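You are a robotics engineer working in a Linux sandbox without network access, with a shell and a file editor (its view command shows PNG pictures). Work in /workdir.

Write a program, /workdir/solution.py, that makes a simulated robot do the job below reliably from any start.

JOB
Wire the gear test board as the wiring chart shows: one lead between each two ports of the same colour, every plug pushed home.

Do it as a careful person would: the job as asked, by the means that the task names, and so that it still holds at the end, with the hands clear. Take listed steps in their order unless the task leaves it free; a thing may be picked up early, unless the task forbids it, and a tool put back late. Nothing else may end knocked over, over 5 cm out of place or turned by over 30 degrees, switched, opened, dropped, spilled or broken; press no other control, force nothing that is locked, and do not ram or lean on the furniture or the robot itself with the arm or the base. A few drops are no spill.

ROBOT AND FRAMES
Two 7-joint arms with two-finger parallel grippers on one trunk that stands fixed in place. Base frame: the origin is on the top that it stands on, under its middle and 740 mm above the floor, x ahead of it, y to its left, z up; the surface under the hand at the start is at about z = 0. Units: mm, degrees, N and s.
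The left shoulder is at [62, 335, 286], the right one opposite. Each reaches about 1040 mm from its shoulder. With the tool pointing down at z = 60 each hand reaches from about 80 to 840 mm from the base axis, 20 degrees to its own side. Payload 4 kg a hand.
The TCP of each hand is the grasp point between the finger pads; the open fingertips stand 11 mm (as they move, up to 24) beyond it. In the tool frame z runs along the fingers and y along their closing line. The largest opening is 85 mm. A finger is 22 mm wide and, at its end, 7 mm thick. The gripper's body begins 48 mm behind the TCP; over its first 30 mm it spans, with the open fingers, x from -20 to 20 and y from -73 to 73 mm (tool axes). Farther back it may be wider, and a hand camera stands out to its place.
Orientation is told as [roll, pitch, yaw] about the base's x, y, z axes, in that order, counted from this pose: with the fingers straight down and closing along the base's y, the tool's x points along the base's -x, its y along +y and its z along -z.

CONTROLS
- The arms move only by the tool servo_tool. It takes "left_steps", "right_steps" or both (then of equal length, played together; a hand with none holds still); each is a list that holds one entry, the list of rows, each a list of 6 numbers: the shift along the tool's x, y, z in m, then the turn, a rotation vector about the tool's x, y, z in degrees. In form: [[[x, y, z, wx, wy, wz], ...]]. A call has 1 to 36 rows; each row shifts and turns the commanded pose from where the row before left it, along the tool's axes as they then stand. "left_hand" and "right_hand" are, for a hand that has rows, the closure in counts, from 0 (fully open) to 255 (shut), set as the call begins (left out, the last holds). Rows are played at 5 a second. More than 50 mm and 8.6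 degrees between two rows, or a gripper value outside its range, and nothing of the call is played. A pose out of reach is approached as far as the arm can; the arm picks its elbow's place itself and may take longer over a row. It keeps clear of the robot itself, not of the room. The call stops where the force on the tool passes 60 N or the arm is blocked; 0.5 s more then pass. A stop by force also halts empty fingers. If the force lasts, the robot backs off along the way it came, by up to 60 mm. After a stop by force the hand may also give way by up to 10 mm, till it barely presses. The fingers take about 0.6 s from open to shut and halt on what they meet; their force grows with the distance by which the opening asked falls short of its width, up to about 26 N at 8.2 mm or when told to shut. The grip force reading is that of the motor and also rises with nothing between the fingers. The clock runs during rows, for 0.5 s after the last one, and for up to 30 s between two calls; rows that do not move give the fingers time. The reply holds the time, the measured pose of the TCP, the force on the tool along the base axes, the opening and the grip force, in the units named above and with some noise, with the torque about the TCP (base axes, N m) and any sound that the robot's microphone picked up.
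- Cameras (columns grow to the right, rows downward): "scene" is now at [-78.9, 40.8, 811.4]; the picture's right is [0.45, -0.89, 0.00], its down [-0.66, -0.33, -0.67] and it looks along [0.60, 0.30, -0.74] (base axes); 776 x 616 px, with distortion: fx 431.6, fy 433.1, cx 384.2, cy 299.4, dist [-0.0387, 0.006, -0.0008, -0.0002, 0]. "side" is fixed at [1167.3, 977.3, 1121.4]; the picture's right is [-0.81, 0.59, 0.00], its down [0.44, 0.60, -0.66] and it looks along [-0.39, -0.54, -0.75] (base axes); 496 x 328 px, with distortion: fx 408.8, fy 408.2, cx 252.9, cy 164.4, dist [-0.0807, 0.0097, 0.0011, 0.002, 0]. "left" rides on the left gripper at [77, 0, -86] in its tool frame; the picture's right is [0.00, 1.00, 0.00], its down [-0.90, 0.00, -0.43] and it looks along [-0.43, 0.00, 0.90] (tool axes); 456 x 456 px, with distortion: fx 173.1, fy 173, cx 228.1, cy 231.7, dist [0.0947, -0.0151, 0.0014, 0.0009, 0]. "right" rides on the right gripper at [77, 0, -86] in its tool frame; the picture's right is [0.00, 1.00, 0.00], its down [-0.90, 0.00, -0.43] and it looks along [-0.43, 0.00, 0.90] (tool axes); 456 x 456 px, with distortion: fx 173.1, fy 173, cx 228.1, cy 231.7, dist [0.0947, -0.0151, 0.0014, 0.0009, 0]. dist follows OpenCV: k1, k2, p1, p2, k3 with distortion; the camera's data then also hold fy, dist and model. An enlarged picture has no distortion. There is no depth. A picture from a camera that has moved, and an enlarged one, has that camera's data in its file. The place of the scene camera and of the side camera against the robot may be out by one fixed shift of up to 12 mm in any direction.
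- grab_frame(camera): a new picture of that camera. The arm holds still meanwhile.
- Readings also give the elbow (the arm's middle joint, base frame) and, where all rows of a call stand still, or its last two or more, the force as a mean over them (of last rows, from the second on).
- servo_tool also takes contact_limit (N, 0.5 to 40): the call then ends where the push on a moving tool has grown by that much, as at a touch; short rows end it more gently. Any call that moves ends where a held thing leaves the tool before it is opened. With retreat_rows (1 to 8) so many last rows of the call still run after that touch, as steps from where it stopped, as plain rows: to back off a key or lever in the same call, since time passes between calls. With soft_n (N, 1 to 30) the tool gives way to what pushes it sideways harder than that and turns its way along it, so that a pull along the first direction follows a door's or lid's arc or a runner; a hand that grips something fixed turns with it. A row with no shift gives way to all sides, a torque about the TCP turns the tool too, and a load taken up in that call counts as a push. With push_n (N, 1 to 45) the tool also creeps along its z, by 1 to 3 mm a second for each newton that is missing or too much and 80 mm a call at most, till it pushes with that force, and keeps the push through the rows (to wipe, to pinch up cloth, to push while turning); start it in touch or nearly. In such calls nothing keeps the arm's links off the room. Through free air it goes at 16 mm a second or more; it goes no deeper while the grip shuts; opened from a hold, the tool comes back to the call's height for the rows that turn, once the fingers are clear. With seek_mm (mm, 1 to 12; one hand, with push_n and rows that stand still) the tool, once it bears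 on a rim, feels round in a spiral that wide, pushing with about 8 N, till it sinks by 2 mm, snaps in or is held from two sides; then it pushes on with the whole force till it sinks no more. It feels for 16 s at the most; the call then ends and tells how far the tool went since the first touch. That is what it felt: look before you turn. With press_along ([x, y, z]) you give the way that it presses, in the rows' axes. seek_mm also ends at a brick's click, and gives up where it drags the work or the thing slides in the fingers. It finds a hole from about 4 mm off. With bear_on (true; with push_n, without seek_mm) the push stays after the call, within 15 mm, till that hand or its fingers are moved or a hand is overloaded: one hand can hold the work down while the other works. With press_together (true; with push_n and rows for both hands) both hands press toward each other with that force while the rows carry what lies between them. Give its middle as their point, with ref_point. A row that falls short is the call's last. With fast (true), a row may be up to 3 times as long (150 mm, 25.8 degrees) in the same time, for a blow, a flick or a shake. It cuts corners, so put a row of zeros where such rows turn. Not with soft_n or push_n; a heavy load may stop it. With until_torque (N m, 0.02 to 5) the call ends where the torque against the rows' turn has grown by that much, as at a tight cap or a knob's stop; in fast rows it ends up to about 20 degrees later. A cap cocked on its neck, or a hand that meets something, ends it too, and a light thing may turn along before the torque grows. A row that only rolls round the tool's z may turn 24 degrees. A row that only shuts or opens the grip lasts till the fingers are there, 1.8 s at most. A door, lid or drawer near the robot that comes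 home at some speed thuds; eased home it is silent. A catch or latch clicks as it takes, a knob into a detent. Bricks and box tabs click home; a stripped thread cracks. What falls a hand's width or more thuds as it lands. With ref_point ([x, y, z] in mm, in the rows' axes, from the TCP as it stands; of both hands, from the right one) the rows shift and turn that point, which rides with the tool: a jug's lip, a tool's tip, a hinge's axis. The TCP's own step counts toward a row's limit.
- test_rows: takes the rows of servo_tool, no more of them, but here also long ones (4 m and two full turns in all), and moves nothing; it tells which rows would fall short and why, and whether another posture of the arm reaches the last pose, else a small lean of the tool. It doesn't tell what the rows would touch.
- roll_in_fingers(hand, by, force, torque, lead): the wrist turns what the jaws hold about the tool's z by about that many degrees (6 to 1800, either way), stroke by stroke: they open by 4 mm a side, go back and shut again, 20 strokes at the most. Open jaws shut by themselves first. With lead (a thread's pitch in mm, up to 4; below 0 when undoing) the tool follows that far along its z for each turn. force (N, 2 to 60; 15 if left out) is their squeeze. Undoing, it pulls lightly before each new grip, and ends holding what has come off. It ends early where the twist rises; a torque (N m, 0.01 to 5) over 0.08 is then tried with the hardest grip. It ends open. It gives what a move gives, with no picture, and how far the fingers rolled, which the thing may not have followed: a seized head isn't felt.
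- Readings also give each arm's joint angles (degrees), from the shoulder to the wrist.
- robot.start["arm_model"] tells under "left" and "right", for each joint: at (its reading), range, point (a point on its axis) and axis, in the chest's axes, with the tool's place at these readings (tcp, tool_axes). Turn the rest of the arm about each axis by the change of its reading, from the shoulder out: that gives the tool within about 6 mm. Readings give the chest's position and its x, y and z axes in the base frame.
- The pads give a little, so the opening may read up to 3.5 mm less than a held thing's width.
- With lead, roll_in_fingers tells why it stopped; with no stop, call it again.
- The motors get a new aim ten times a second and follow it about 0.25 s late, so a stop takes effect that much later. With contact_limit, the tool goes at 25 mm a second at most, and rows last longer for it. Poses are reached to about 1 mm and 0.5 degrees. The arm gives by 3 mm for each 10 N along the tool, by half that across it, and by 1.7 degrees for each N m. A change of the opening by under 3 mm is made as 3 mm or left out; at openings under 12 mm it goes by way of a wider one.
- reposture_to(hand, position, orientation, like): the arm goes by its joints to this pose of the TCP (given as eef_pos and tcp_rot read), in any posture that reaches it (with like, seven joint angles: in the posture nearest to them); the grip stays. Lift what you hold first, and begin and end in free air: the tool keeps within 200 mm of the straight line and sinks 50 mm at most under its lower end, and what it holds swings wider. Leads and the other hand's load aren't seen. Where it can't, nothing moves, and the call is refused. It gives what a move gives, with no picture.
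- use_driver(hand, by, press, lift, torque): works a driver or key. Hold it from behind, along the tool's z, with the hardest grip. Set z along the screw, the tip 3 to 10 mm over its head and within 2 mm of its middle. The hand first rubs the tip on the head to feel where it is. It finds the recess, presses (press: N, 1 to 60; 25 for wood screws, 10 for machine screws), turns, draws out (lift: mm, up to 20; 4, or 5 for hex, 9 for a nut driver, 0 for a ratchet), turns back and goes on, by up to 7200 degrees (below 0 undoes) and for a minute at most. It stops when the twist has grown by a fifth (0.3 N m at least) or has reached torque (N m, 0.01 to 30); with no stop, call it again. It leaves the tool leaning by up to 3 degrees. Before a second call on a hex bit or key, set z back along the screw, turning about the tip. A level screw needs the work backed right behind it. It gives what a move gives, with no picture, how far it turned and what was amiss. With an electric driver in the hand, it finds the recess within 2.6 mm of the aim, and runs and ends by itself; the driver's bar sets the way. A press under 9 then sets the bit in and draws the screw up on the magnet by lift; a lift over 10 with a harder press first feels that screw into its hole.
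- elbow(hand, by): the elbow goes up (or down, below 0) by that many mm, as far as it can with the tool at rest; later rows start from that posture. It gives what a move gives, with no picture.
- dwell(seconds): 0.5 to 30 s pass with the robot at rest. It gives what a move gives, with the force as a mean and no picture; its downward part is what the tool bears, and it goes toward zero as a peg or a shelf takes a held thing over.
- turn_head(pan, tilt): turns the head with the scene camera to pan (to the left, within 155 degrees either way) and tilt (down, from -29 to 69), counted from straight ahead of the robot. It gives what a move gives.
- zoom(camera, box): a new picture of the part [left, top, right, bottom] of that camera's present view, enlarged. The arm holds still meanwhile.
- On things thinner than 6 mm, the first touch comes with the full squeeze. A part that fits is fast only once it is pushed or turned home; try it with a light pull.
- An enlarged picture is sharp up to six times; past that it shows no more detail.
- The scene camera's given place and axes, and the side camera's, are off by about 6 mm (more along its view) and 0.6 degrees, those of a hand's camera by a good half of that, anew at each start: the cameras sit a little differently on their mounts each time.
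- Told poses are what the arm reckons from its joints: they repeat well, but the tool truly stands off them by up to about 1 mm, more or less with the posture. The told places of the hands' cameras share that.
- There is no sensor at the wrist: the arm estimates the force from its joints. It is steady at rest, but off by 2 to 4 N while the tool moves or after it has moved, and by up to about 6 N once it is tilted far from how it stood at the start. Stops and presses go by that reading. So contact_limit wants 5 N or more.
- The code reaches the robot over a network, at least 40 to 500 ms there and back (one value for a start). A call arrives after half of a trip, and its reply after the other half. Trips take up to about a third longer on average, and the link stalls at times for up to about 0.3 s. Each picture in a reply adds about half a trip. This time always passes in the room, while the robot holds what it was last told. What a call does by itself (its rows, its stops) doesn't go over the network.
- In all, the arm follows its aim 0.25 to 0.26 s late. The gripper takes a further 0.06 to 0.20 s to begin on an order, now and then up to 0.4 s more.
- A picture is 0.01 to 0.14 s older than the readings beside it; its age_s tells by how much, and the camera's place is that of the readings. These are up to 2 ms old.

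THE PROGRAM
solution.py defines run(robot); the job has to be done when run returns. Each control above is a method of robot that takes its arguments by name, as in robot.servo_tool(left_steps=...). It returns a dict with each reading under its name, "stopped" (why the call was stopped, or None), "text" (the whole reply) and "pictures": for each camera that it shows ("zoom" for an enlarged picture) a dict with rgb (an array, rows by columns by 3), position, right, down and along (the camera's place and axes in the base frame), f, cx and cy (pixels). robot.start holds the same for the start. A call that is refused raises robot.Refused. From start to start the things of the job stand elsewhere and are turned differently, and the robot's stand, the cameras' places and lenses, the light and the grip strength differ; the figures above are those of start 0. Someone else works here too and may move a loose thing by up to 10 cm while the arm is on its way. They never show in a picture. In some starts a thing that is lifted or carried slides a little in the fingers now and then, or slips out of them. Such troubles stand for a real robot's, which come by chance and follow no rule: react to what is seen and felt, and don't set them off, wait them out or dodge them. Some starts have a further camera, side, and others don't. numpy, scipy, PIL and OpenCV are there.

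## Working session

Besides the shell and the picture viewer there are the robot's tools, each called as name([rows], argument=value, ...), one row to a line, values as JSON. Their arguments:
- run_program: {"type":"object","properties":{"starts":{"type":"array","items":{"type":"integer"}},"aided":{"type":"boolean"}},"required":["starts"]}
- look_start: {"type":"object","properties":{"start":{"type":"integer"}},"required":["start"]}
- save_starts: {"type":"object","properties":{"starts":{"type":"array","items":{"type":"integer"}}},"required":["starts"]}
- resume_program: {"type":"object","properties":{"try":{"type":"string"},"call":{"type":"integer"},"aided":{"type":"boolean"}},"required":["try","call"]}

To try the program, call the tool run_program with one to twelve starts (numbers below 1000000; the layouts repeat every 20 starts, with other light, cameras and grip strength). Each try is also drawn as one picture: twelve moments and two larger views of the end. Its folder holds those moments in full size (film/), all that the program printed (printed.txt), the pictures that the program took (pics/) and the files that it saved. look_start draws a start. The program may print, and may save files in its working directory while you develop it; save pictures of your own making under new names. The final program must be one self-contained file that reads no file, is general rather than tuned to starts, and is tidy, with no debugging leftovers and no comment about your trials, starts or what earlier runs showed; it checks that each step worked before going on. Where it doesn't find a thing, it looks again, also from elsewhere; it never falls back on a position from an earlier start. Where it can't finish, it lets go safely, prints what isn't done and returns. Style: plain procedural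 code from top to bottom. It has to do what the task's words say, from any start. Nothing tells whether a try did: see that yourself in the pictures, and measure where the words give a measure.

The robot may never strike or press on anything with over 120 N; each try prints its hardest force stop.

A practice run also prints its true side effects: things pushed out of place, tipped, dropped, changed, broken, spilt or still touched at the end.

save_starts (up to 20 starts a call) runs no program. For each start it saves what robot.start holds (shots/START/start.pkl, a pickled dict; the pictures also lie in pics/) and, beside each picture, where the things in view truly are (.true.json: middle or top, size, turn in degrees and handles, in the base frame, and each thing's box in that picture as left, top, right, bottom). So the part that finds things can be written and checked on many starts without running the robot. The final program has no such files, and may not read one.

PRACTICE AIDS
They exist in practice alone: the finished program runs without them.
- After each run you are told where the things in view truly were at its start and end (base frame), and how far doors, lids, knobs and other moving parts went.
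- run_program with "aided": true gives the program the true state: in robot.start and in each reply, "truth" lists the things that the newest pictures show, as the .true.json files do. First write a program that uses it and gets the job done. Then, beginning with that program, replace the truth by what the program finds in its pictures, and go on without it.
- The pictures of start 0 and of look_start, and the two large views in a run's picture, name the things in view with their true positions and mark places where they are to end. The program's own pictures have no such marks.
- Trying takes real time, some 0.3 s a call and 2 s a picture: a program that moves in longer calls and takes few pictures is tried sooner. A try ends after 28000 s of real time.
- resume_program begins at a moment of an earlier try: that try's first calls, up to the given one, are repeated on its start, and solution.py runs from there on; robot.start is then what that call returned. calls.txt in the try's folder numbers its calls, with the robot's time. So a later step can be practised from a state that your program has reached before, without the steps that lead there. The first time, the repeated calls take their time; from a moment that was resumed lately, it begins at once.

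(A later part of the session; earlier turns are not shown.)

View /workdir/v/side0.png

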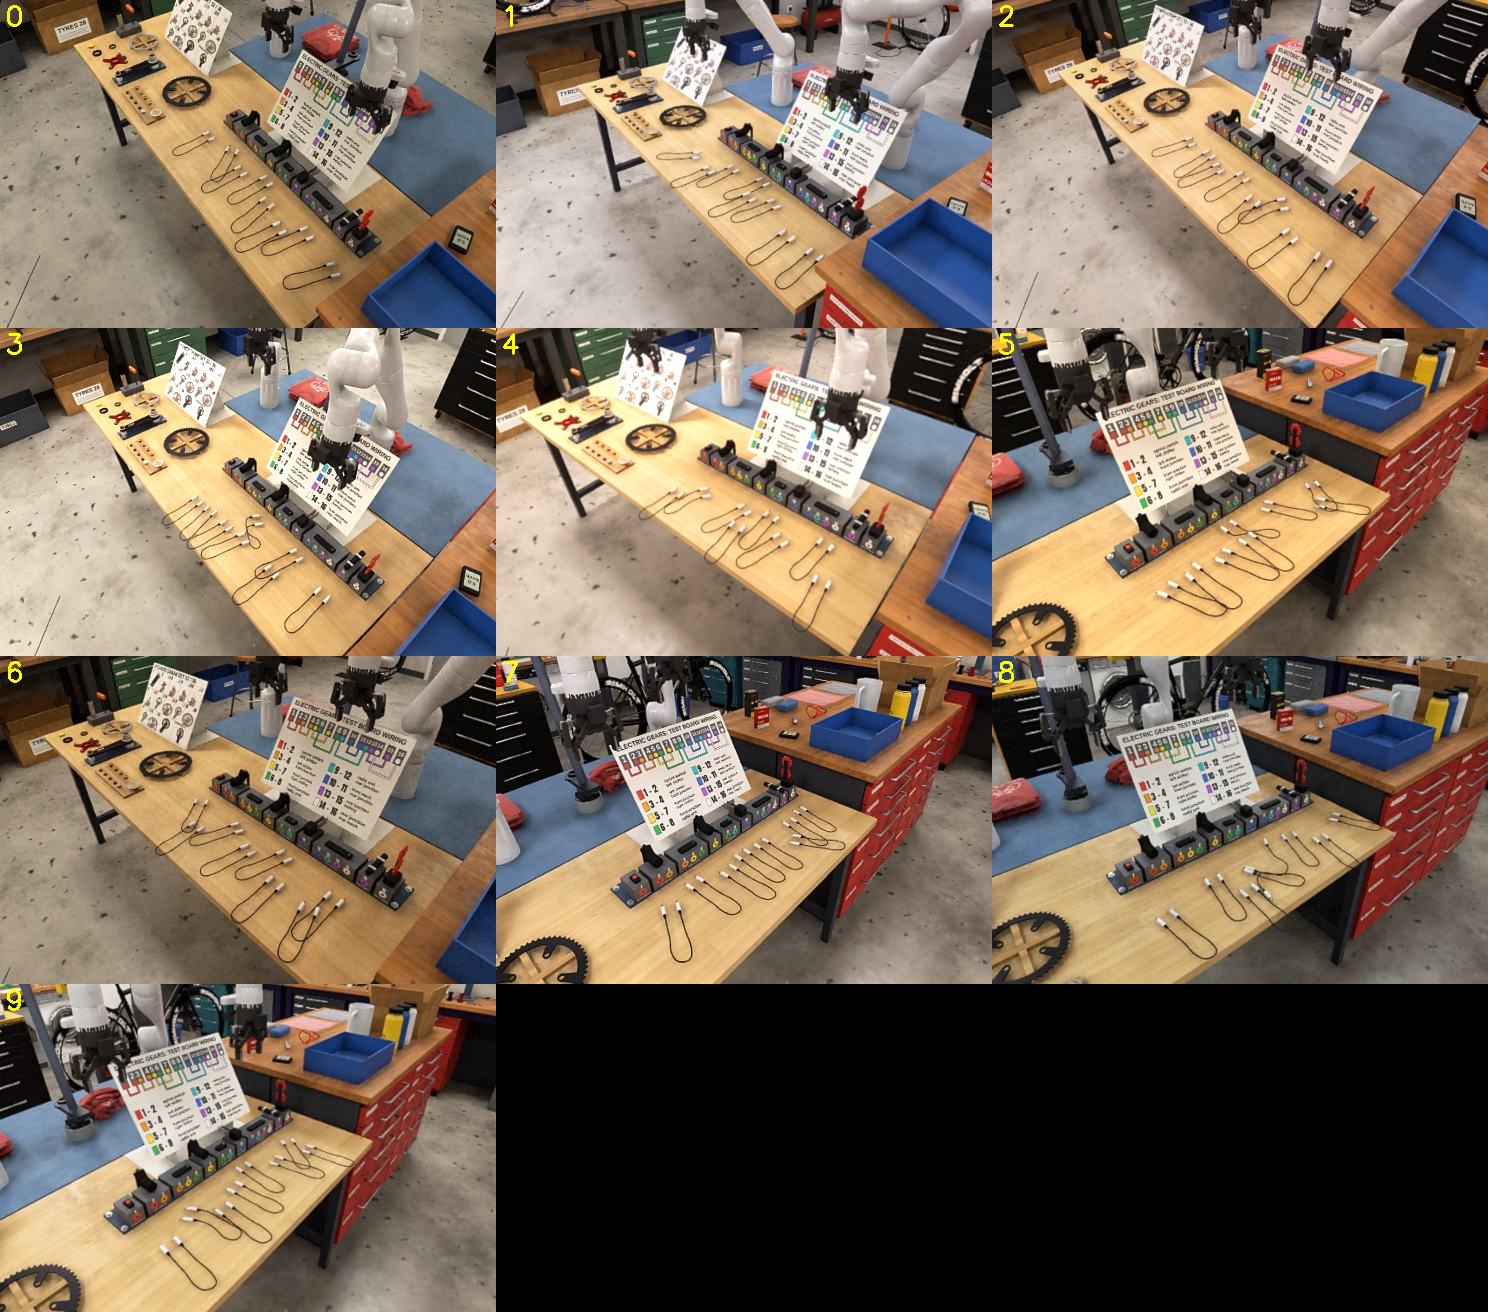

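View /workdir/v/side1.png

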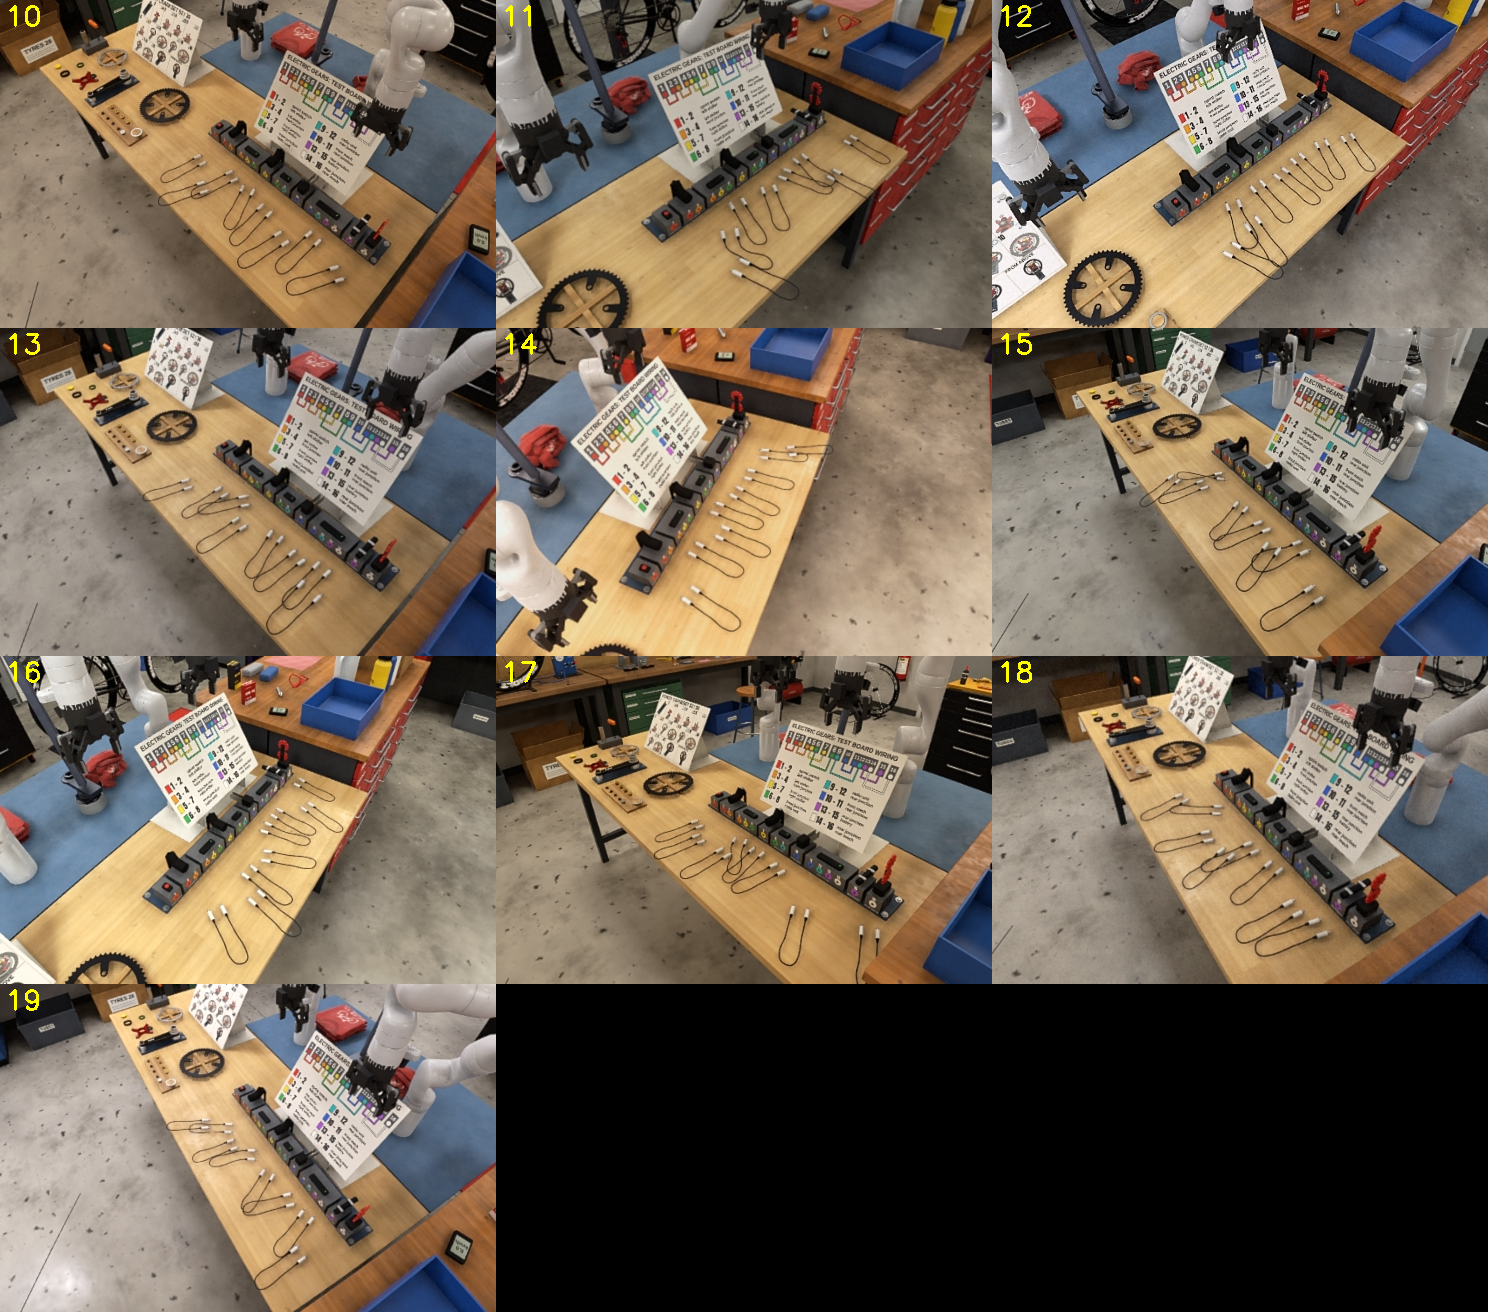

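```bash
cd /workdir; python3 - <<'E'
import json,pickle
for s in range(20):
    P={}
    for c in ['scene','side','left','right']:
        t=json.load(open(f'/workdir/shots/{s}/pics/000_{c}.true.json'))
        for x in t['things']:
            if x['name']=='white plug': P[tuple(x['centre'])]=(x['yaw'],x['tilt'])
    print(s,len(P),' '.join(f"({k[0]:.0f},{k[1]:.0f},{k[2]:.0f};{v[0]:.0f},{v[1]})" for k,v in sorted(P.items(),key=lambda kv:kv[0][1])))
E
```

```text
0 10 (643,-52,6;89,90) (643,-13,6;89,90) (622,67,6;122,90) (603,101,6;122,90) (645,166,6;89,89) (646,204,5;86,90) (598,257,6;88,90) (599,295,6;88,90) (656,333,6;98,90) (651,370,6;98,90)
1 10 (628,-176,6;54,90) (651,-146,6;54,90) (655,-64,6;88,90) (656,-26,6;88,90) (581,-17,6;91,90) (580,21,6;91,90) (542,112,6;89,90) (629,150,6;86,90) (542,151,6;89,90) (632,189,6;86,90)
2 10 (659,-37,6;72,90) (671,-1,6;72,90) (655,71,6;88,90) (656,109,6;88,90) (672,148,6;76,90) (682,185,6;76,90) (640,239,6;84,90) (644,277,6;84,90) (689,339,6;94,90) (687,376,6;94,90)
3 10 (731,-3,6;93,90) (729,35,6;93,90) (722,71,6;104,90) (713,108,6;104,90) (711,163,6;84,90) (714,201,6;84,90) (601,217,6;62,90) (694,246,6;76,90) (618,251,6;62,90) (703,283,6;77,91)
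4 10 (685,-50,6;88,90) (686,-12,6;88,90) (613,28,6;59,90) (633,60,6;59,90) (595,183,6;73,90) (674,213,6;98,90) (606,219,6;73,90) (669,251,6;98,90) (570,269,6;92,90) (568,307,6;92,90)
5 10 (664,-26,5;113,90) (657,9,5;108,90) (666,53,5;93,90) (651,87,6;95,90) (678,143,6;110,90) (665,179,6;110,90) (596,231,6;92,90) (671,234,6;91,90) (595,269,6;92,90) (670,272,6;91,91)
6 10 (635,-136,6;124,90) (613,-104,6;124,90) (718,-45,6;94,89) (715,-6,6;93,90) (620,51,6;70,90) (634,87,6;70,90) (667,147,6;80,90) (674,184,6;80,90) (607,238,6;74,90) (617,275,6;74,90)
7 10 (623,-120,6;63,90) (641,-86,6;63,90) (611,-20,6;93,90) (609,18,6;93,90) (647,76,6;93,90) (644,114,6;93,90) (626,154,6;89,90) (627,192,6;89,90) (634,234,6;87,90) (636,272,6;87,90)
8 10 (701,-35,6;99,90) (696,3,6;99,90) (657,129,6;79,90) (664,167,6;79,90) (752,177,6;88,90) (754,215,6;87,90) (793,221,6;-103,90) (694,243,5;112,90) (688,253,6;114,90) (621,373,5;65,90)
9 10 (667,-137,6;84,90) (671,-99,6;84,90) (637,-35,6;123,90) (617,-3,6;123,90) (682,34,6;87,90) (684,72,6;87,90) (649,118,6;94,90) (646,156,6;94,90) (602,206,6;85,90) (605,244,6;85,90)
10 10 (656,-9,6;79,90) (663,28,6;79,90) (722,90,6;66,90) (738,125,6;67,88) (622,126,6;75,90) (632,163,6;75,90) (637,208,6;111,90) (623,244,6;111,90) (646,302,6;93,90) (644,340,6;93,90)
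11 10 (713,-99,5;105,90) (703,-62,5;105,90) (602,-43,6;56,90) (624,-12,6;56,90) (544,46,6;70,90) (557,82,6;70,90) (568,154,6;58,90) (589,186,6;58,90) (576,238,6;107,90) (565,274,6;107,90)
12 10 (682,-59,5;110,90) (678,-23,6;106,90) (659,40,5;80,90) (566,42,6;67,90) (581,77,6;67,90) (661,79,6;79,90) (573,146,6;83,90) (577,184,6;83,90) (591,237,6;91,90) (590,275,6;91,90)
13 10 (711,-125,6;70,90) (724,-89,6;70,90) (649,-15,5;87,90) (652,24,6;86,89) (609,68,6;61,90) (628,102,6;61,90) (689,127,6;85,90) (692,165,6;85,90) (645,238,6;107,90) (636,275,6;101,90)
14 10 (605,-148,6;78,90) (613,-111,6;78,90) (556,-18,6;83,90) (561,20,6;83,90) (605,63,6;85,90) (608,101,6;85,90) (553,139,6;88,90) (555,177,6;88,90) (582,222,6;81,90) (589,260,6;81,90)
15 10 (756,-113,6;109,90) (743,-77,6;109,90) (605,-32,5;-107,90) (682,-30,6;87,90) (615,-3,6;-138,90) (686,7,6;84,90) (645,137,5;116,90) (634,174,5;113,90) (637,242,5;83,90) (634,280,6;83,90)
16 10 (658,-109,6;61,90) (676,-76,6;61,90) (730,-10,6;78,90) (738,26,6;78,90) (666,52,6;81,90) (671,89,6;81,90) (688,135,6;113,90) (673,170,6;113,90) (619,237,6;100,90) (612,274,6;90,90)
17 10 (655,-112,6;81,90) (661,-74,6;81,90) (701,-38,6;81,90) (707,0,6;81,90) (619,68,6;121,90) (689,75,6;88,90) (599,100,5;121,90) (690,113,6;88,90) (613,144,6;101,90) (606,182,6;101,90)
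18 10 (691,-156,6;101,90) (683,-116,6;105,89) (602,-34,6;55,90) (623,-3,6;55,90) (694,60,6;78,90) (703,97,6;78,90) (692,155,6;110,90) (611,168,6;89,90) (678,190,6;109,89) (611,206,6;89,90)
19 10 (711,-100,6;62,90) (730,-65,6;64,89) (641,-32,6;56,90) (662,0,6;56,90) (675,43,6;82,90) (680,80,6;82,90) (629,121,6;58,90) (650,153,6;58,90) (643,222,6;118,90) (625,256,6;118,90)
```

```bash
cd /workdir; cat > solution.py <<'E'
import numpy as np, pickle
from scipy.spatial.transform import Rotation as Rot
R0=np.diag([-1.,1.,-1.])
def rpy(r): return Rot.from_euler('xyz',r,degrees=True).as_matrix()@R0
def pose(r,h): return np.array(r[h+'_eef_pos'],float), rpy(r[h+'_tcp_rot'])
def rows(p0,R_0,p1,R1,step=30,ang=7):
    rv=Rot.from_matrix(R_0.T@R1).as_rotvec()
    n=int(max(1,np.ceil(np.linalg.norm(p1-p0)/step),np.ceil(np.degrees(np.linalg.norm(rv))/ang)))
    out=[];R=R_0
    for i in range(n):
        out.append([*(R.T@(p1-p0)/n/1000),*np.degrees(rv/n)])
        R=R@Rot.from_rotvec(rv/n).as_matrix()
    return [[float(v) for v in r] for r in out]
def run(robot):
    r=robot.start
    print(r.get('truth'))
    def go(p,rot,h='left'):
        nonlocal r
        p0,R_0=pose(r,h)
        r=robot.servo_tool(**{h+'_steps':[rows(p0,R_0,np.array(p,float),rpy(rot))]})
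        print(r['text']); print(list(r.get('pictures',{})))
    go([680,473,335],[0,0,0])
    go([680,250,330],[0,0,0])
    g=robot.grab_frame(camera='left'); print(g['text'])
    g=robot.zoom(camera='left',box=[76,0,380,304]); print(g['text']); print({k:(v.shape if k=='rgb' else v) for k,v in g['pictures']['zoom'].items()})
    go([680,250,200],[0,0,180*0])
    g=robot.grab_frame(camera='left')
    go([680,250,200],[0,0,90])
    go([680,250,200],[0,0,180])
    g=robot.grab_frame(camera='left')
    go([620,250,100],[0,0,180])
    g=robot.grab_frame(camera='left')
    g=robot.zoom(camera='left',box=[152,152,304,304]); print({k:(v.shape if k=='rgb' else v) for k,v in g['pictures']['zoom'].items()})
    g=robot.zoom(camera='left',box=[190,190,266,266]); print({k:(v.shape if k=='rgb' else v) for k,v in g['pictures']['zoom'].items()})
    g=robot.zoom(camera='side',box=[210,100,390,280]); print({k:(v.shape if k=='rgb' else v) for k,v in g['pictures']['zoom'].items()})
    g=robot.zoom(camera='scene',box=[300,200,600,400]); print({k:(v.shape if k=='rgb' else v) for k,v in g['pictures']['zoom'].items()})
E
```

```text
(no output)
```

run_program(starts=[0], aided=true)

```text
start 0: the program ran to its end; ended at 14 s after 15 calls; force stops 0; side effects: none; picture: runs/002_start0/film.png
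truly, at the start (base frame, mm): gear lead middle [735.0, -34.0, 2.0]; white plug middle [643.0, -52.0, 6.0], turned 89.0 degrees; white plug middle [643.0, -13.0, 6.0], turned 89.0 degrees; gear lead middle [691.0, 133.0, 2.0]; white plug middle [622.0, 67.0, 6.0], turned 122.0 degrees; white plug middle [603.0, 101.0, 6.0], turned 122.0 degrees; gear lead middle [738.0, 180.0, 3.0]; white plug middle [645.0, 166.0, 6.0], turned 89.0 degrees; white plug middle [646.0, 204.0, 5.0], turned 86.0 degrees; gear lead middle [691.0, 272.0, 2.0]; white plug middle [598.0, 257.0, 6.0], turned 88.0 degrees; white plug middle [599.0, 295.0, 6.0], turned 88.0 degrees; gear lead middle [745.0, 365.0, 2.0]; white plug middle [656.0, 333.0, 6.0], turned 98.0 degrees; white plug middle [651.0, 370.0, 6.0], turned 98.0 degrees; gear lead middle [773.0, 441.0, 2.0]
truly, at the end (base frame, mm): gear lead middle [735.0, -34.0, 2.0]; white plug middle [643.0, -52.0, 6.0], turned 89.0 degrees; white plug middle [643.0, -13.0, 6.0], turned 89.0 degrees; gear lead middle [691.0, 133.0, 2.0]; white plug middle [622.0, 67.0, 6.0], turned 122.0 degrees; white plug middle [603.0, 101.0, 6.0], turned 122.0 degrees; gear lead middle [738.0, 180.0, 3.0]; white plug middle [645.0, 166.0, 6.0], turned 89.0 degrees; white plug middle [646.0, 204.0, 5.0], turned 86.0 degrees; gear lead middle [691.0, 272.0, 2.0]; white plug middle [598.0, 257.0, 6.0], turned 88.0 degrees; white plug middle [599.0, 295.0, 6.0], turned 88.0 degrees; gear lead middle [745.0, 365.0, 2.0]; white plug middle [656.0, 333.0, 6.0], turned 98.0 degrees; white plug middle [651.0, 370.0, 6.0], turned 98.0 degrees; gear lead middle [773.0, 441.0, 2.0]
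pproached as far as the arm can: row 1 (row 1: the arm would meet the other arm; short by 0.0 mm and 7.0 degrees)
right_eef_pos: [375.2, 28.7, 345.6]
right_tcp_rot: [0.0, 0.0, 0.0]
right_wrist_force: [-0.1, 0.0, 0.0]
right_ft_torque: [-0.01, -0.01, 0.02]
right_opening: 85.3
right_grasp_force: 0.0
right_joint angles: [49.4, 22.8, 1.5, 70.5, -0.6, 86.6, 132.0]
right_elbow: [170.0, -208.7, 674.1]
left joints allow a turn about the tool's z of: [360.0, 0.0]
chest position: [0.0, 0.2, 285.8]
chest axes: [[1.0, 0.0, 0.0], [0.0, 1.0, 0.0], [0.0, 0.0, 1.0]]
head pan, tilt: [26.7, 48.0]
[]
time_s: 12.2
left_eef_pos: [679.8, 249.7, 199.7]
left_tcp_rot: [0.0, 0.2, 14.4]
left_wrist_force: [1.7, -0.6, 0.2]
left_ft_torque: [-0.05, 0.3, 0.12]
left_opening: 85.3
left_grasp_force: 0.0
left_joint angles: [30.5, 60.4, 72.0, 52.8, -56.1, 95.0, -175.4]
left_elbow: [382.9, 151.2, 488.0]
left hand out of reach, approached as far as the arm can: row 1 (row 1: the arm would meet the other arm; short by 5.0 mm and 7.0 degrees)
right_eef_pos: [375.2, 28.7, 345.6]
right_tcp_rot: [0.0, 0.0, 0.0]
right_wrist_force: [-0.1, 0.0, 0.0]
right_ft_torque: [-0.01, -0.01, 0.01]
right_opening: 85.3
right_grasp_force: 0.1
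right_joint angles: [49.4, 22.8, 1.5, 70.5, -0.6, 86.6, 132.0]
right_elbow: [170.0, -208.7, 674.1]
left joints allow a turn about the tool's z of: [360.0, 0.0]
chest position: [0.0, 0.2, 285.8]
chest axes: [[1.0, 0.0, 0.0], [0.0, 1.0, 0.0], [0.0, 0.0, 1.0]]
head pan, tilt: [26.7, 48.0]
[]
{'position': array([605.8, 231.2, 286.7]), 'right': array([-0.2498,  0.9683,  0.0014]), 'down': array([0.8756, 0.2253, 0.4271]), 'along': array([ 0.4133,  0.1079, -0.9042]), 'f': 527.8, 'cx': 228.5, 'cy': 239.0, 'age_s': 0.11, 'rgb': (456, 456, 3)}
{'position': array([605.8, 231.2, 286.7]), 'right': array([-0.2498,  0.9683,  0.0014]), 'down': array([0.8756, 0.2253, 0.4271]), 'along': array([ 0.4133,  0.1079, -0.9042]), 'f': 1043.2, 'cx': 228.5, 'cy': 250.1, 'age_s': 0.11, 'rgb': (456, 456, 3)}
{'position': array([1167.3,  977.3, 1121.4]), 'right': array([-0.8078,  0.5894,  0.    ]), 'down': array([ 0.4406,  0.604 , -0.6641]), 'along': array([-0.3914, -0.5365, -0.7476]), 'f': 726.7, 'cx': 162.9, 'cy': 115.8, 'age_s': 0.129, 'rgb': (324, 496, 3)}
{'position': array([-78.9,  40.8, 811.4]), 'right': array([ 0.4493, -0.8934,  0.    ]), 'down': array([-0.664 , -0.3339, -0.669 ]), 'along': array([ 0.5977,  0.3006, -0.7432]), 'f': 1105.2, 'cx': 216.3, 'cy': 305.8, 'age_s': 0.126, 'rgb': (616, 776, 3)}
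```

```bash
cd /workdir; ls runs/002_start0 runs/002_start0/pics; cat runs/002_start0/calls.txt; grep -v "^right\|chest\|head" runs/002_start0/printed.txt | cut -c1-400 | head -90
```

```text
runs/002_start0:
calls.txt
film
film.png
pics
printed.txt
solution.py

runs/002_start0/pics:
000_left.json
000_left.png
000_right.json
000_right.png
000_scene.json
000_scene.png
000_side.json
000_side.png
004_left.json
004_left.png
005_zoom.json
005_zoom.png
007_left.json
007_left.png
011_left.json
011_left.png
013_left.json
013_left.png
014_zoom.json
014_zoom.png
015_zoom.json
015_zoom.png
016_zoom.json
016_zoom.png
017_zoom.json
017_zoom.png
1 2.8 s servo_tool
2 5.3 s servo_tool
3 5.6 s grab_frame
4 6.0 s zoom
5 7.9 s servo_tool
6 8.1 s grab_frame
7 9.8 s servo_tool
8 10.8 s servo_tool
9 11.1 s grab_frame
10 12.2 s servo_tool
11 12.4 s grab_frame
12 12.9 s zoom
13 13.3 s zoom
14 13.7 s zoom
15 14.1 s zoom
[{'name': 'gear lead', 'centre': [735.0, -34.0, 2.0], 'corners': [[792.0, -20.0, 2.0], [664.0, -14.0, 5.0], [663.0, -52.0, 5.0], [788.0, -51.0, 2.0]], 'top_z': 5.0}, {'name': 'white plug', 'centre': [643.0, -52.0, 6.0], 'size': [11.0, 11.0, 46.0], 'yaw': 89.0, 'tilt': 90, 'foot_top_z': [0.0, 11.0]}, {'name': 'white plug', 'centre': [643.0, -13.0, 6.0], 'size': [11.0, 11.0, 46.0], 'yaw': 89.0, 'til
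time_s: 2.8
left_eef_pos: [680.2, 473.1, 334.7]
left_tcp_rot: [0.0, 0.0, 0.1]
left_wrist_force: [0.8, -0.1, -0.6]
left_ft_torque: [-0.12, -0.03, -0.2]
left_opening: 85.3
left_grasp_force: 0.0
left_joint angles: [-7.8, 55.3, 44.2, 14.5, -38.7, 113.7, -161.3]
left_elbow: [404.1, 384.0, 520.8]
left joints allow a turn about the tool's z of: [340.0, -10.0]
[]
time_s: 5.3
left_eef_pos: [679.7, 249.5, 330.4]
left_tcp_rot: [0.1, -0.1, 0.1]
left_wrist_force: [1.3, 1.6, 0.1]
left_ft_torque: [-0.2, 0.36, -0.15]
left_opening: 85.3
left_grasp_force: 0.1
left_joint angles: [18.6, 52.7, 55.8, 26.5, -44.3, 109.9, -175.5]
left_elbow: [383.0, 230.0, 537.1]
left joints allow a turn about the tool's z of: [360.0, 0.0]
[]
taken
1.60 times; it has an f, cx and cy of its own
{'position': array([602.9, 249.9, 417. ]), 'right': array([-0.0026,  1.    ,  0.0021]), 'down': array([0.9025, 0.0014, 0.4307]), 'along': array([ 0.4307,  0.0031, -0.9025]), 'f': 277.5, 'cx': 228.5, 'cy': 338.0, 'age_s': 0.116, 'rgb': (456, 456, 3)}
time_s: 7.9
left_eef_pos: [680.4, 249.5, 199.2]
left_tcp_rot: [0.0, 0.0, 0.1]
left_wrist_force: [0.7, 0.9, -1.0]
left_ft_torque: [-0.12, -0.05, -0.1]
left_opening: 85.3
left_grasp_force: 0.1
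left_joint angles: [26.9, 55.1, 55.0, 52.8, -42.2, 88.3, -166.3]
left_elbow: [374.0, 180.0, 522.0]
left joints allow a turn about the tool's z of: [360.0, -10.0]
[]
time_s: 9.8
left_eef_pos: [679.8, 249.5, 199.8]
left_tcp_rot: [0.0, 0.2, 14.5]
left_wrist_force: [1.8, -0.7, 0.2]
left_ft_torque: [-0.05, 0.3, 0.11]
left_opening: 85.3
left_grasp_force: 0.1
left_joint angles: [30.5, 60.4, 72.1, 52.9, -56.2, 95.0, -175.4]
left_elbow: [382.9, 151.2, 488.0]
left hand out of reach, approached as far as the arm can: row 3 (row 3: the arm would meet the other arm; short by 0.0 mm and 6.0 degrees)
left joints allow a turn about the tool's z of: [360.0, 0.0]
[]
time_s: 10.8
left_eef_pos: [679.8, 249.7, 199.8]
left_tcp_rot: [0.0, 0.2, 14.4]
left_wrist_force: [1.7, -0.6, 0.3]
left_ft_torque: [-0.06, 0.29, 0.11]
left_opening: 85.3
left_grasp_force: 0.1
left_joint angles: [30.5, 60.4, 72.0, 52.8, -56.1, 95.0, -175.4]
left_elbow: [382.9, 151.2, 488.0]
left hand out of reach, approached as far as the arm can: row 1 (row 1: the arm would meet the other arm; short by 0.0 mm and 7.0 degrees)
left joints allow a turn about the tool's z of: [360.0, 0.0]
[]
time_s: 12.2
left_eef_pos: [679.8, 249.7, 199.7]
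left_tcp_rot: [0.0, 0.2, 14.4]
left_wrist_force: [1.7, -0.6, 0.2]
left_ft_torque: [-0.05, 0.3, 0.12]
left_opening: 85.3
left_grasp_force: 0.0
left_joint angles: [30.5, 60.4, 72.0, 52.8, -56.1, 95.0, -175.4]
left_elbow: [382.9, 151.2, 488.0]
left hand out of reach, approached as far as the arm can: row 1 (row 1: the arm would meet the other arm; short by 5.0 mm and 7.0 degrees)
left joints allow a turn about the tool's z of: [360.0, 0.0]
[]
{'position': array([605.8, 231.2, 286.7]), 'right': array([-0.2498,  0.9683,  0.0014]), 'down': array([0.8756, 0.2253, 0.4271]), 'along': array([ 0.4133,  0.1079, -0.9042]), 'f': 527.8, 'cx': 228.5, 'cy': 239.0, 'age_s': 0.11, 'rgb': (456, 456, 3)}
{'position': array([605.8, 231.2, 286.7]), 'right': array([-0.2498,  0.9683,  0.0014]), 'down': array([0.8756, 0.2253, 0.4271]), 'along': array([ 0.4133,  0.1079, -0.9042]), 'f': 1043.2, 'cx': 228.5, 'cy': 250.1, 'age_s': 0.11, 'rgb': (456, 456, 3)}
{'position': array([1167.3,  977.3, 1121.4]), 'right': array([-0.8078,  0.5894,  0.    ]), 'down': array([ 0.4406,  0.604 , -0.6641]), 'along': array([-0.3914, -0.5365, -0.7476]), 'f': 726.7, 'cx': 162.9, 'cy': 115.8, 'age_s': 0.129, 'rgb': (324, 496, 3)}
{'position': array([-78.9,  40.8, 811.4]), 'right': array([ 0.4493, -0.8934,  0.    ]), 'down': array([-0.664 , -0.3339, -0.669 ]), 'along': array([ 0.5977,  0.3006, -0.7432]), 'f': 1105.2, 'cx': 216.3, 'cy': 305.8, 'age_s': 0.126, 'rgb': (616, 776, 3)}
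```

View /workdir/runs/002_start0/film.png

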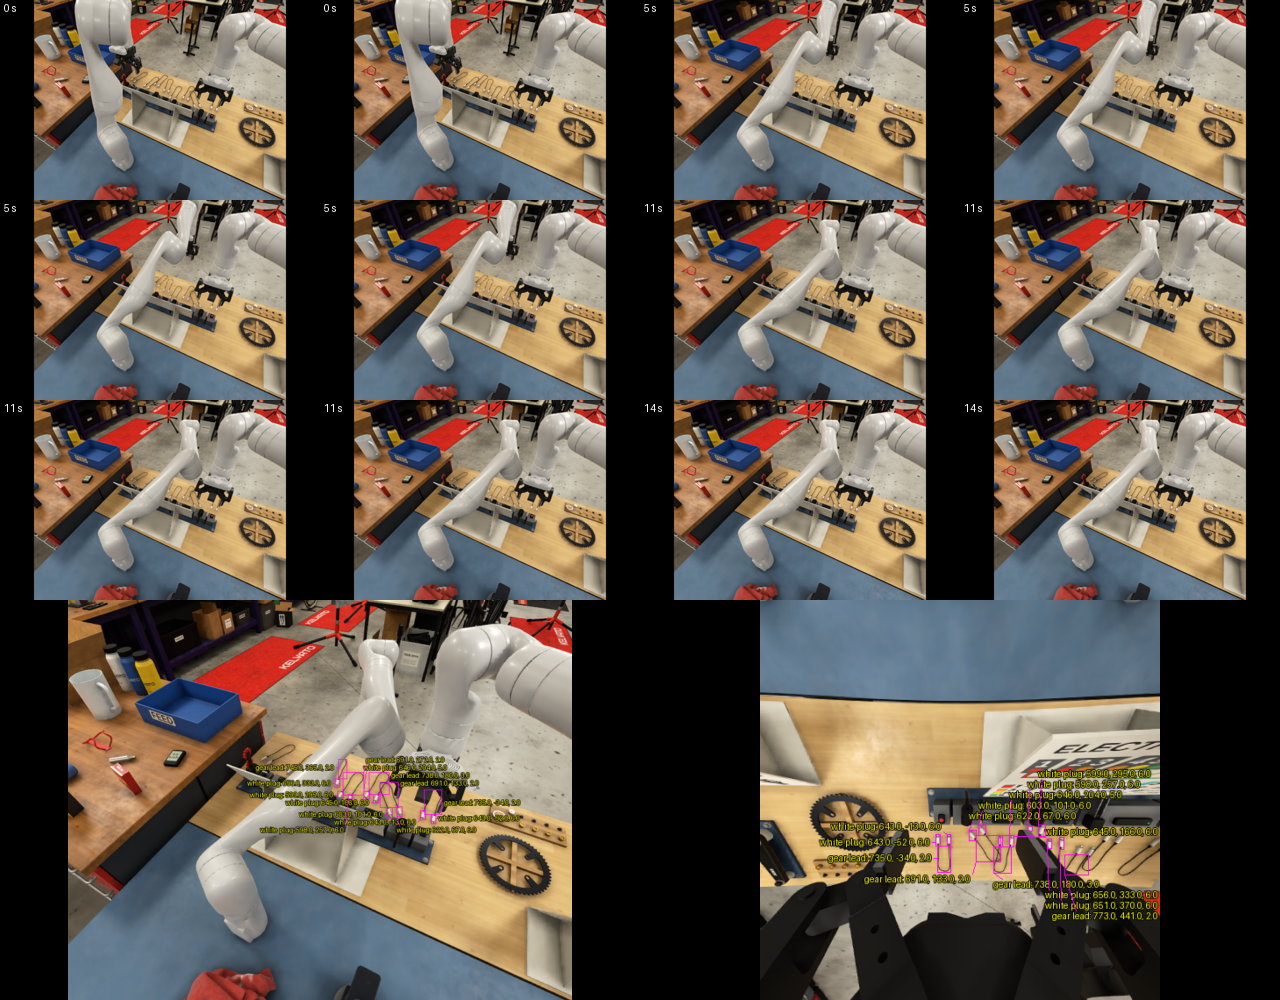

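```bash
cd /workdir; cat > mont.py <<'E'
import sys,cv2,numpy as np
# usage: mont.py out cols scale files...
out,cols,sc=sys.argv[1],int(sys.argv[2]),float(sys.argv[3])
ims=[cv2.imread(f) for f in sys.argv[4:]]
H=max(i.shape[0] for i in ims);W=max(i.shape[1] for i in ims)
o=[]
for f,i in zip(sys.argv[4:],ims):
    c=np.zeros((H,W,3),np.uint8);c[:i.shape[0],:i.shape[1]]=i
    c=cv2.resize(c,None,fx=sc,fy=sc,interpolation=cv2.INTER_CUBIC if sc>1 else cv2.INTER_AREA)
    cv2.putText(c,f.split('/')[-1][:-4],(4,16),0,0.5,(0,255,255),1);o.append(c)
while len(o)%cols:o.append(np.zeros_like(o[0]))
cv2.imwrite(out,np.vstack([np.hstack(o[i:i+cols]) for i in range(0,len(o),cols)]))
E
d=runs/002_start0/pics; python3 mont.py v/a.png 3 1.3 $d/004_left.png $d/005_zoom.png $d/007_left.png $d/013_left.png $d/014_zoom.png $d/015_zoom.png; python3 mont.py v/b.png 2 1.2 $d/016_zoom.png $d/017_zoom.png
```

```text
(no output)
```

View /workdir/v/a.png

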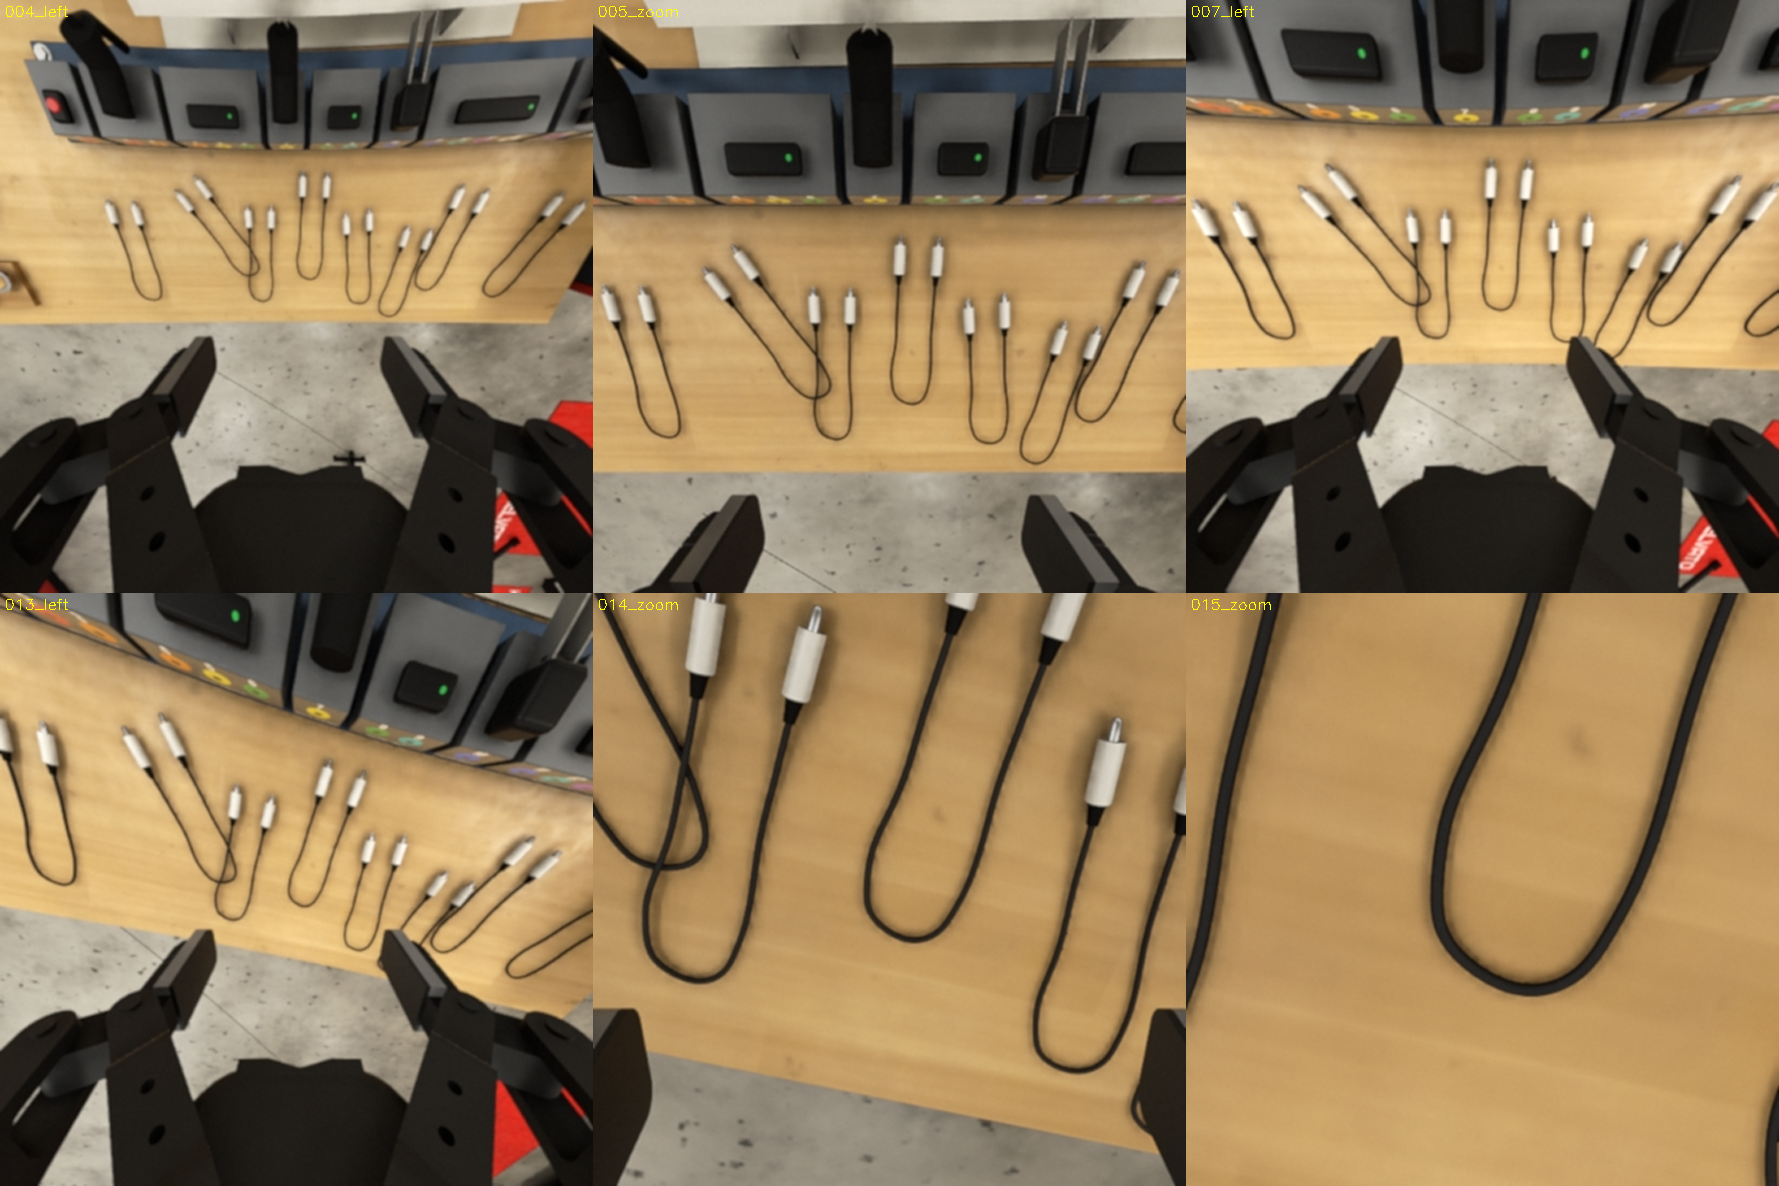

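View /workdir/v/b.png

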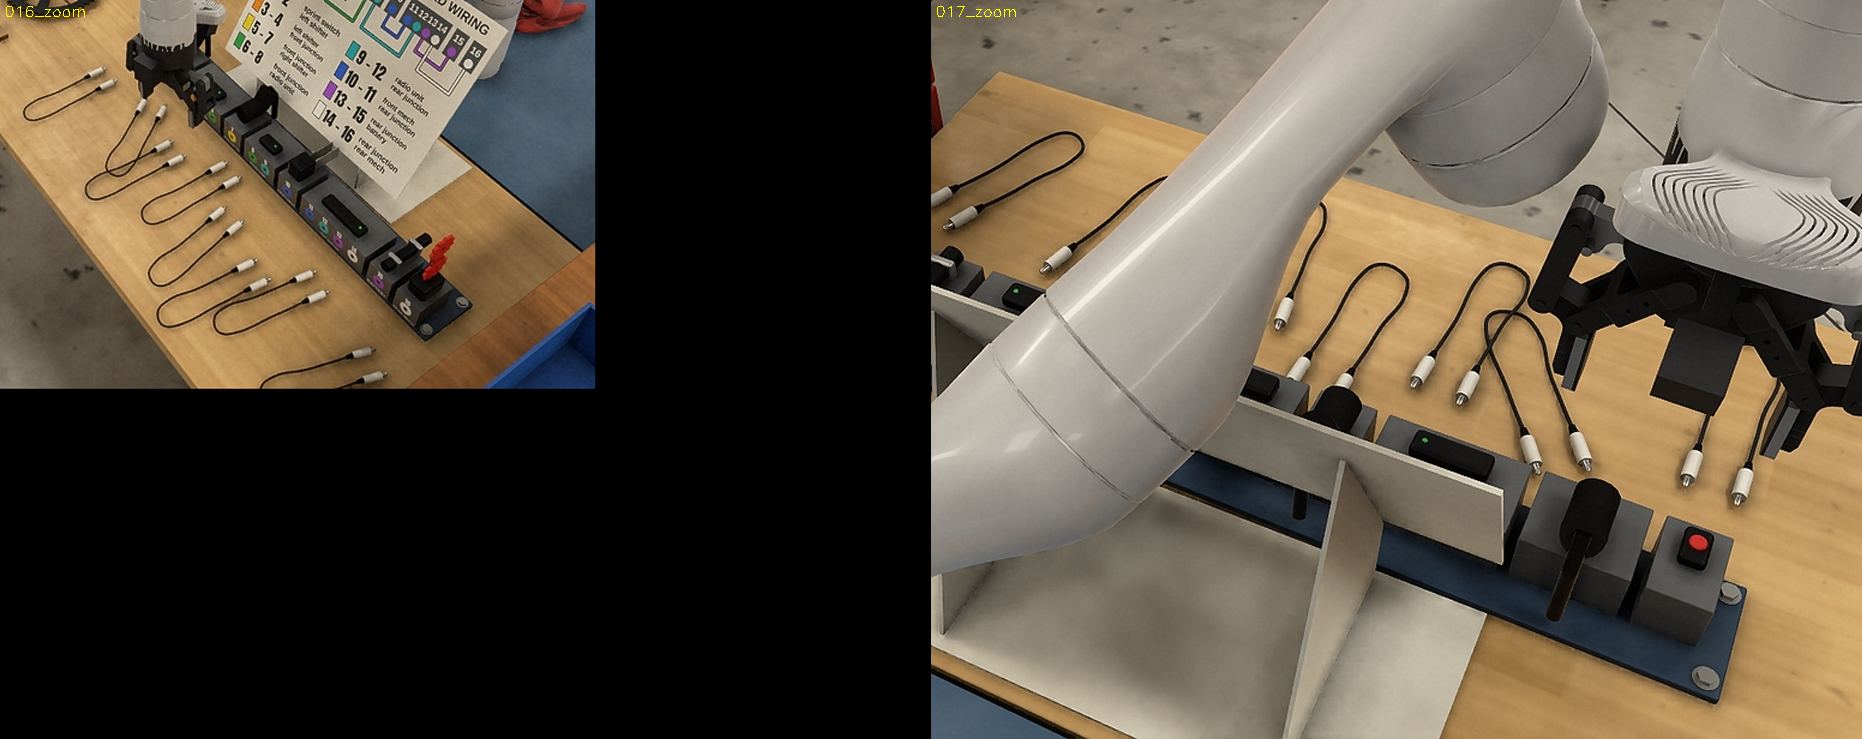

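```bash
cd /workdir; cat > dev.py <<'E'
import numpy as np, cv2, json, pickle
from scipy.spatial.transform import Rotation as Rot
def load(path):
    c=json.load(open(path+'.json'))
    for k in ('position','right','down','along'): c[k]=np.array(c[k],float)
    c['rgb']=cv2.imread(path+'.png')[:,:,::-1].copy()
    return c
def KD(c):
    return np.array([[c['f'],0,c['cx']],[0,c.get('fy',c['f']),c['cy']],[0,0,1.]]), np.array(c.get('dist',[0,0,0,0,0]),float)
def ray(c,uv):
    K,D=KD(c)
    n=cv2.undistortPoints(np.array(uv,float).reshape(-1,1,2),K,D).reshape(-1,2)
    d=n[:,:1]*c['right']+n[:,1:]*c['down']+c['along']
    d/=np.linalg.norm(d,axis=1,keepdims=True)
    return d[0] if np.ndim(uv)==1 else d
def proj(c,P):
    P=np.asarray(P,float); q=P-c['position']
    z=q@c['along'];x=q@c['right']/z;y=q@c['down']/z
    K,D=KD(c); r2=x*x+y*y; k=1+D[0]*r2+D[1]*r2*r2
    xd=x*k+2*D[2]*x*y+D[3]*(r2+2*x*x); yd=y*k+D[2]*(r2+2*y*y)+2*D[3]*x*y
    return np.stack([K[0,0]*xd+K[0,2],K[1,1]*yd+K[1,2]],-1)
def onz(c,uv,z):
    d=ray(c,uv); return c['position']+d*((z-c['position'][2])/d[...,2:3])
def tri(obs):
    A=np.zeros((3,3));b=np.zeros(3)
    for c,uv in obs:
        d=ray(c,uv);M=np.eye(3)-np.outer(d,d);A+=M;b+=M@c['position']
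    P=np.linalg.solve(A,b)
    return P.round(1),[np.round(proj(c,P)-uv,1).tolist() for c,uv in obs]
def ortho(c,z,x0,x1,y0,y1,s):
    xs=np.arange(x0,x1,1/s);ys=np.arange(y0,y1,1/s)
    X,Y=np.meshgrid(xs,ys,indexing='ij')
    uv=proj(c,np.stack([X,Y,np.full_like(X,z)],-1)).astype(np.float32)
    return cv2.remap(c['rgb'],uv[...,0],uv[...,1],cv2.INTER_CUBIC)
def save(n,rgb): cv2.imwrite('v/'+n+'.png',np.ascontiguousarray(rgb[:,:,::-1]))
E
python3 - <<'E'
from dev import *
sc,sd,l,r=[load(f'shots/0/pics/000_{k}') for k in ('scene','side','left','right')]
print('chart top -y',tri([(sc,(485.1,339.1)),(sd,(302.7,50)),(r,(333.5,152.5))]))
print('chart top +y',tri([(l,(316.5,8.5)),(sd,(1193/3,343/3))]))
print('chart bot +y',tri([(l,((1403-912)/2,413/2)),(sd,(1042/3,575/3))]))
print('chart bot -y',tri([(r,(510/2,447/2)),(sd,(802/3,367/3))]))
print('button',tri([(sc,(230+1113/3.5,180+617/3.5)),(sd,(702/3,339/3)),(r,(413/2,503/2))]))
print('mech top',tri([(sc,(230+165/3.5,180+168/3.5)),(sd,(1115/3,630/3))]))
print('lever top',tri([(sc,(230+985/3.5,180+600/3.5)),(sd,(765/3,332/3))]))
print('plate corners',onz(sd,(670/3,362/3),6),onz(sd,(1081/3,772/3),6),onz(sd,(1144/3,728/3),6),onz(sc,(230+1133/3.5,180+797/3.5),6))
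print('table corner',onz(sd,(222/3,135/3),0),onz(sd,(880/3,984/3),0),onz(sc,(230+345/3.5,180+88/3.5),0))
print('cab corner',tri([(sd,(950/3,920/3)),(l,((1620-912)/2,612/2))]))
E
python3 mont.py v/a.png 3 0.8 shots/{1,3,8,11,14,17}/pics/000_scene.png
```

```text
chart top -y (array([301. ,  79.7, 332.8]), [[-2.5, 0.2], [-0.6, -0.5], [-2.6, 0.6]])
chart top +y (array([295.8, 502.7, 333.4]), [[-2.2, 3.5], [0.2, -0.1]])
chart bot +y (array([442.7, 507.4,  78.6]), [[-1.7, 0.9], [1.1, 0.4]])
chart bot -y (array([448.9,  87.6,  74.5]), [[-0.6, 0.5], [0.4, 0.1]])
button (array([522.1, -29.2,  76. ]), [[-2.7, -0.4], [0.2, 0.2], [-2.5, 0.8]])
mech top (array([512.2, 629.2, 178.3]), [[-4.9, -0.0], [-4.0, -0.5]])
lever top (array([473.2,  37.8, 111.2]), [[-0.5, 0.1], [-0.2, -0.1]])
plate corners [540.35125342 -84.94138058   6.        ] [542.43596847 677.48060965   6.        ] [451.56048498 680.67129904   6.        ] [458.04834825 -80.9410565    6.        ]
table corner [  838.68834458 -1033.68839524     0.        ] [843.90391223 720.76168085   0.        ] [851.0304872  704.58759661   0.        ]
cab corner (array([746.8, 767.3,  71.2]), [[18.5, 4.1], [-18.7, 7.0]])
```

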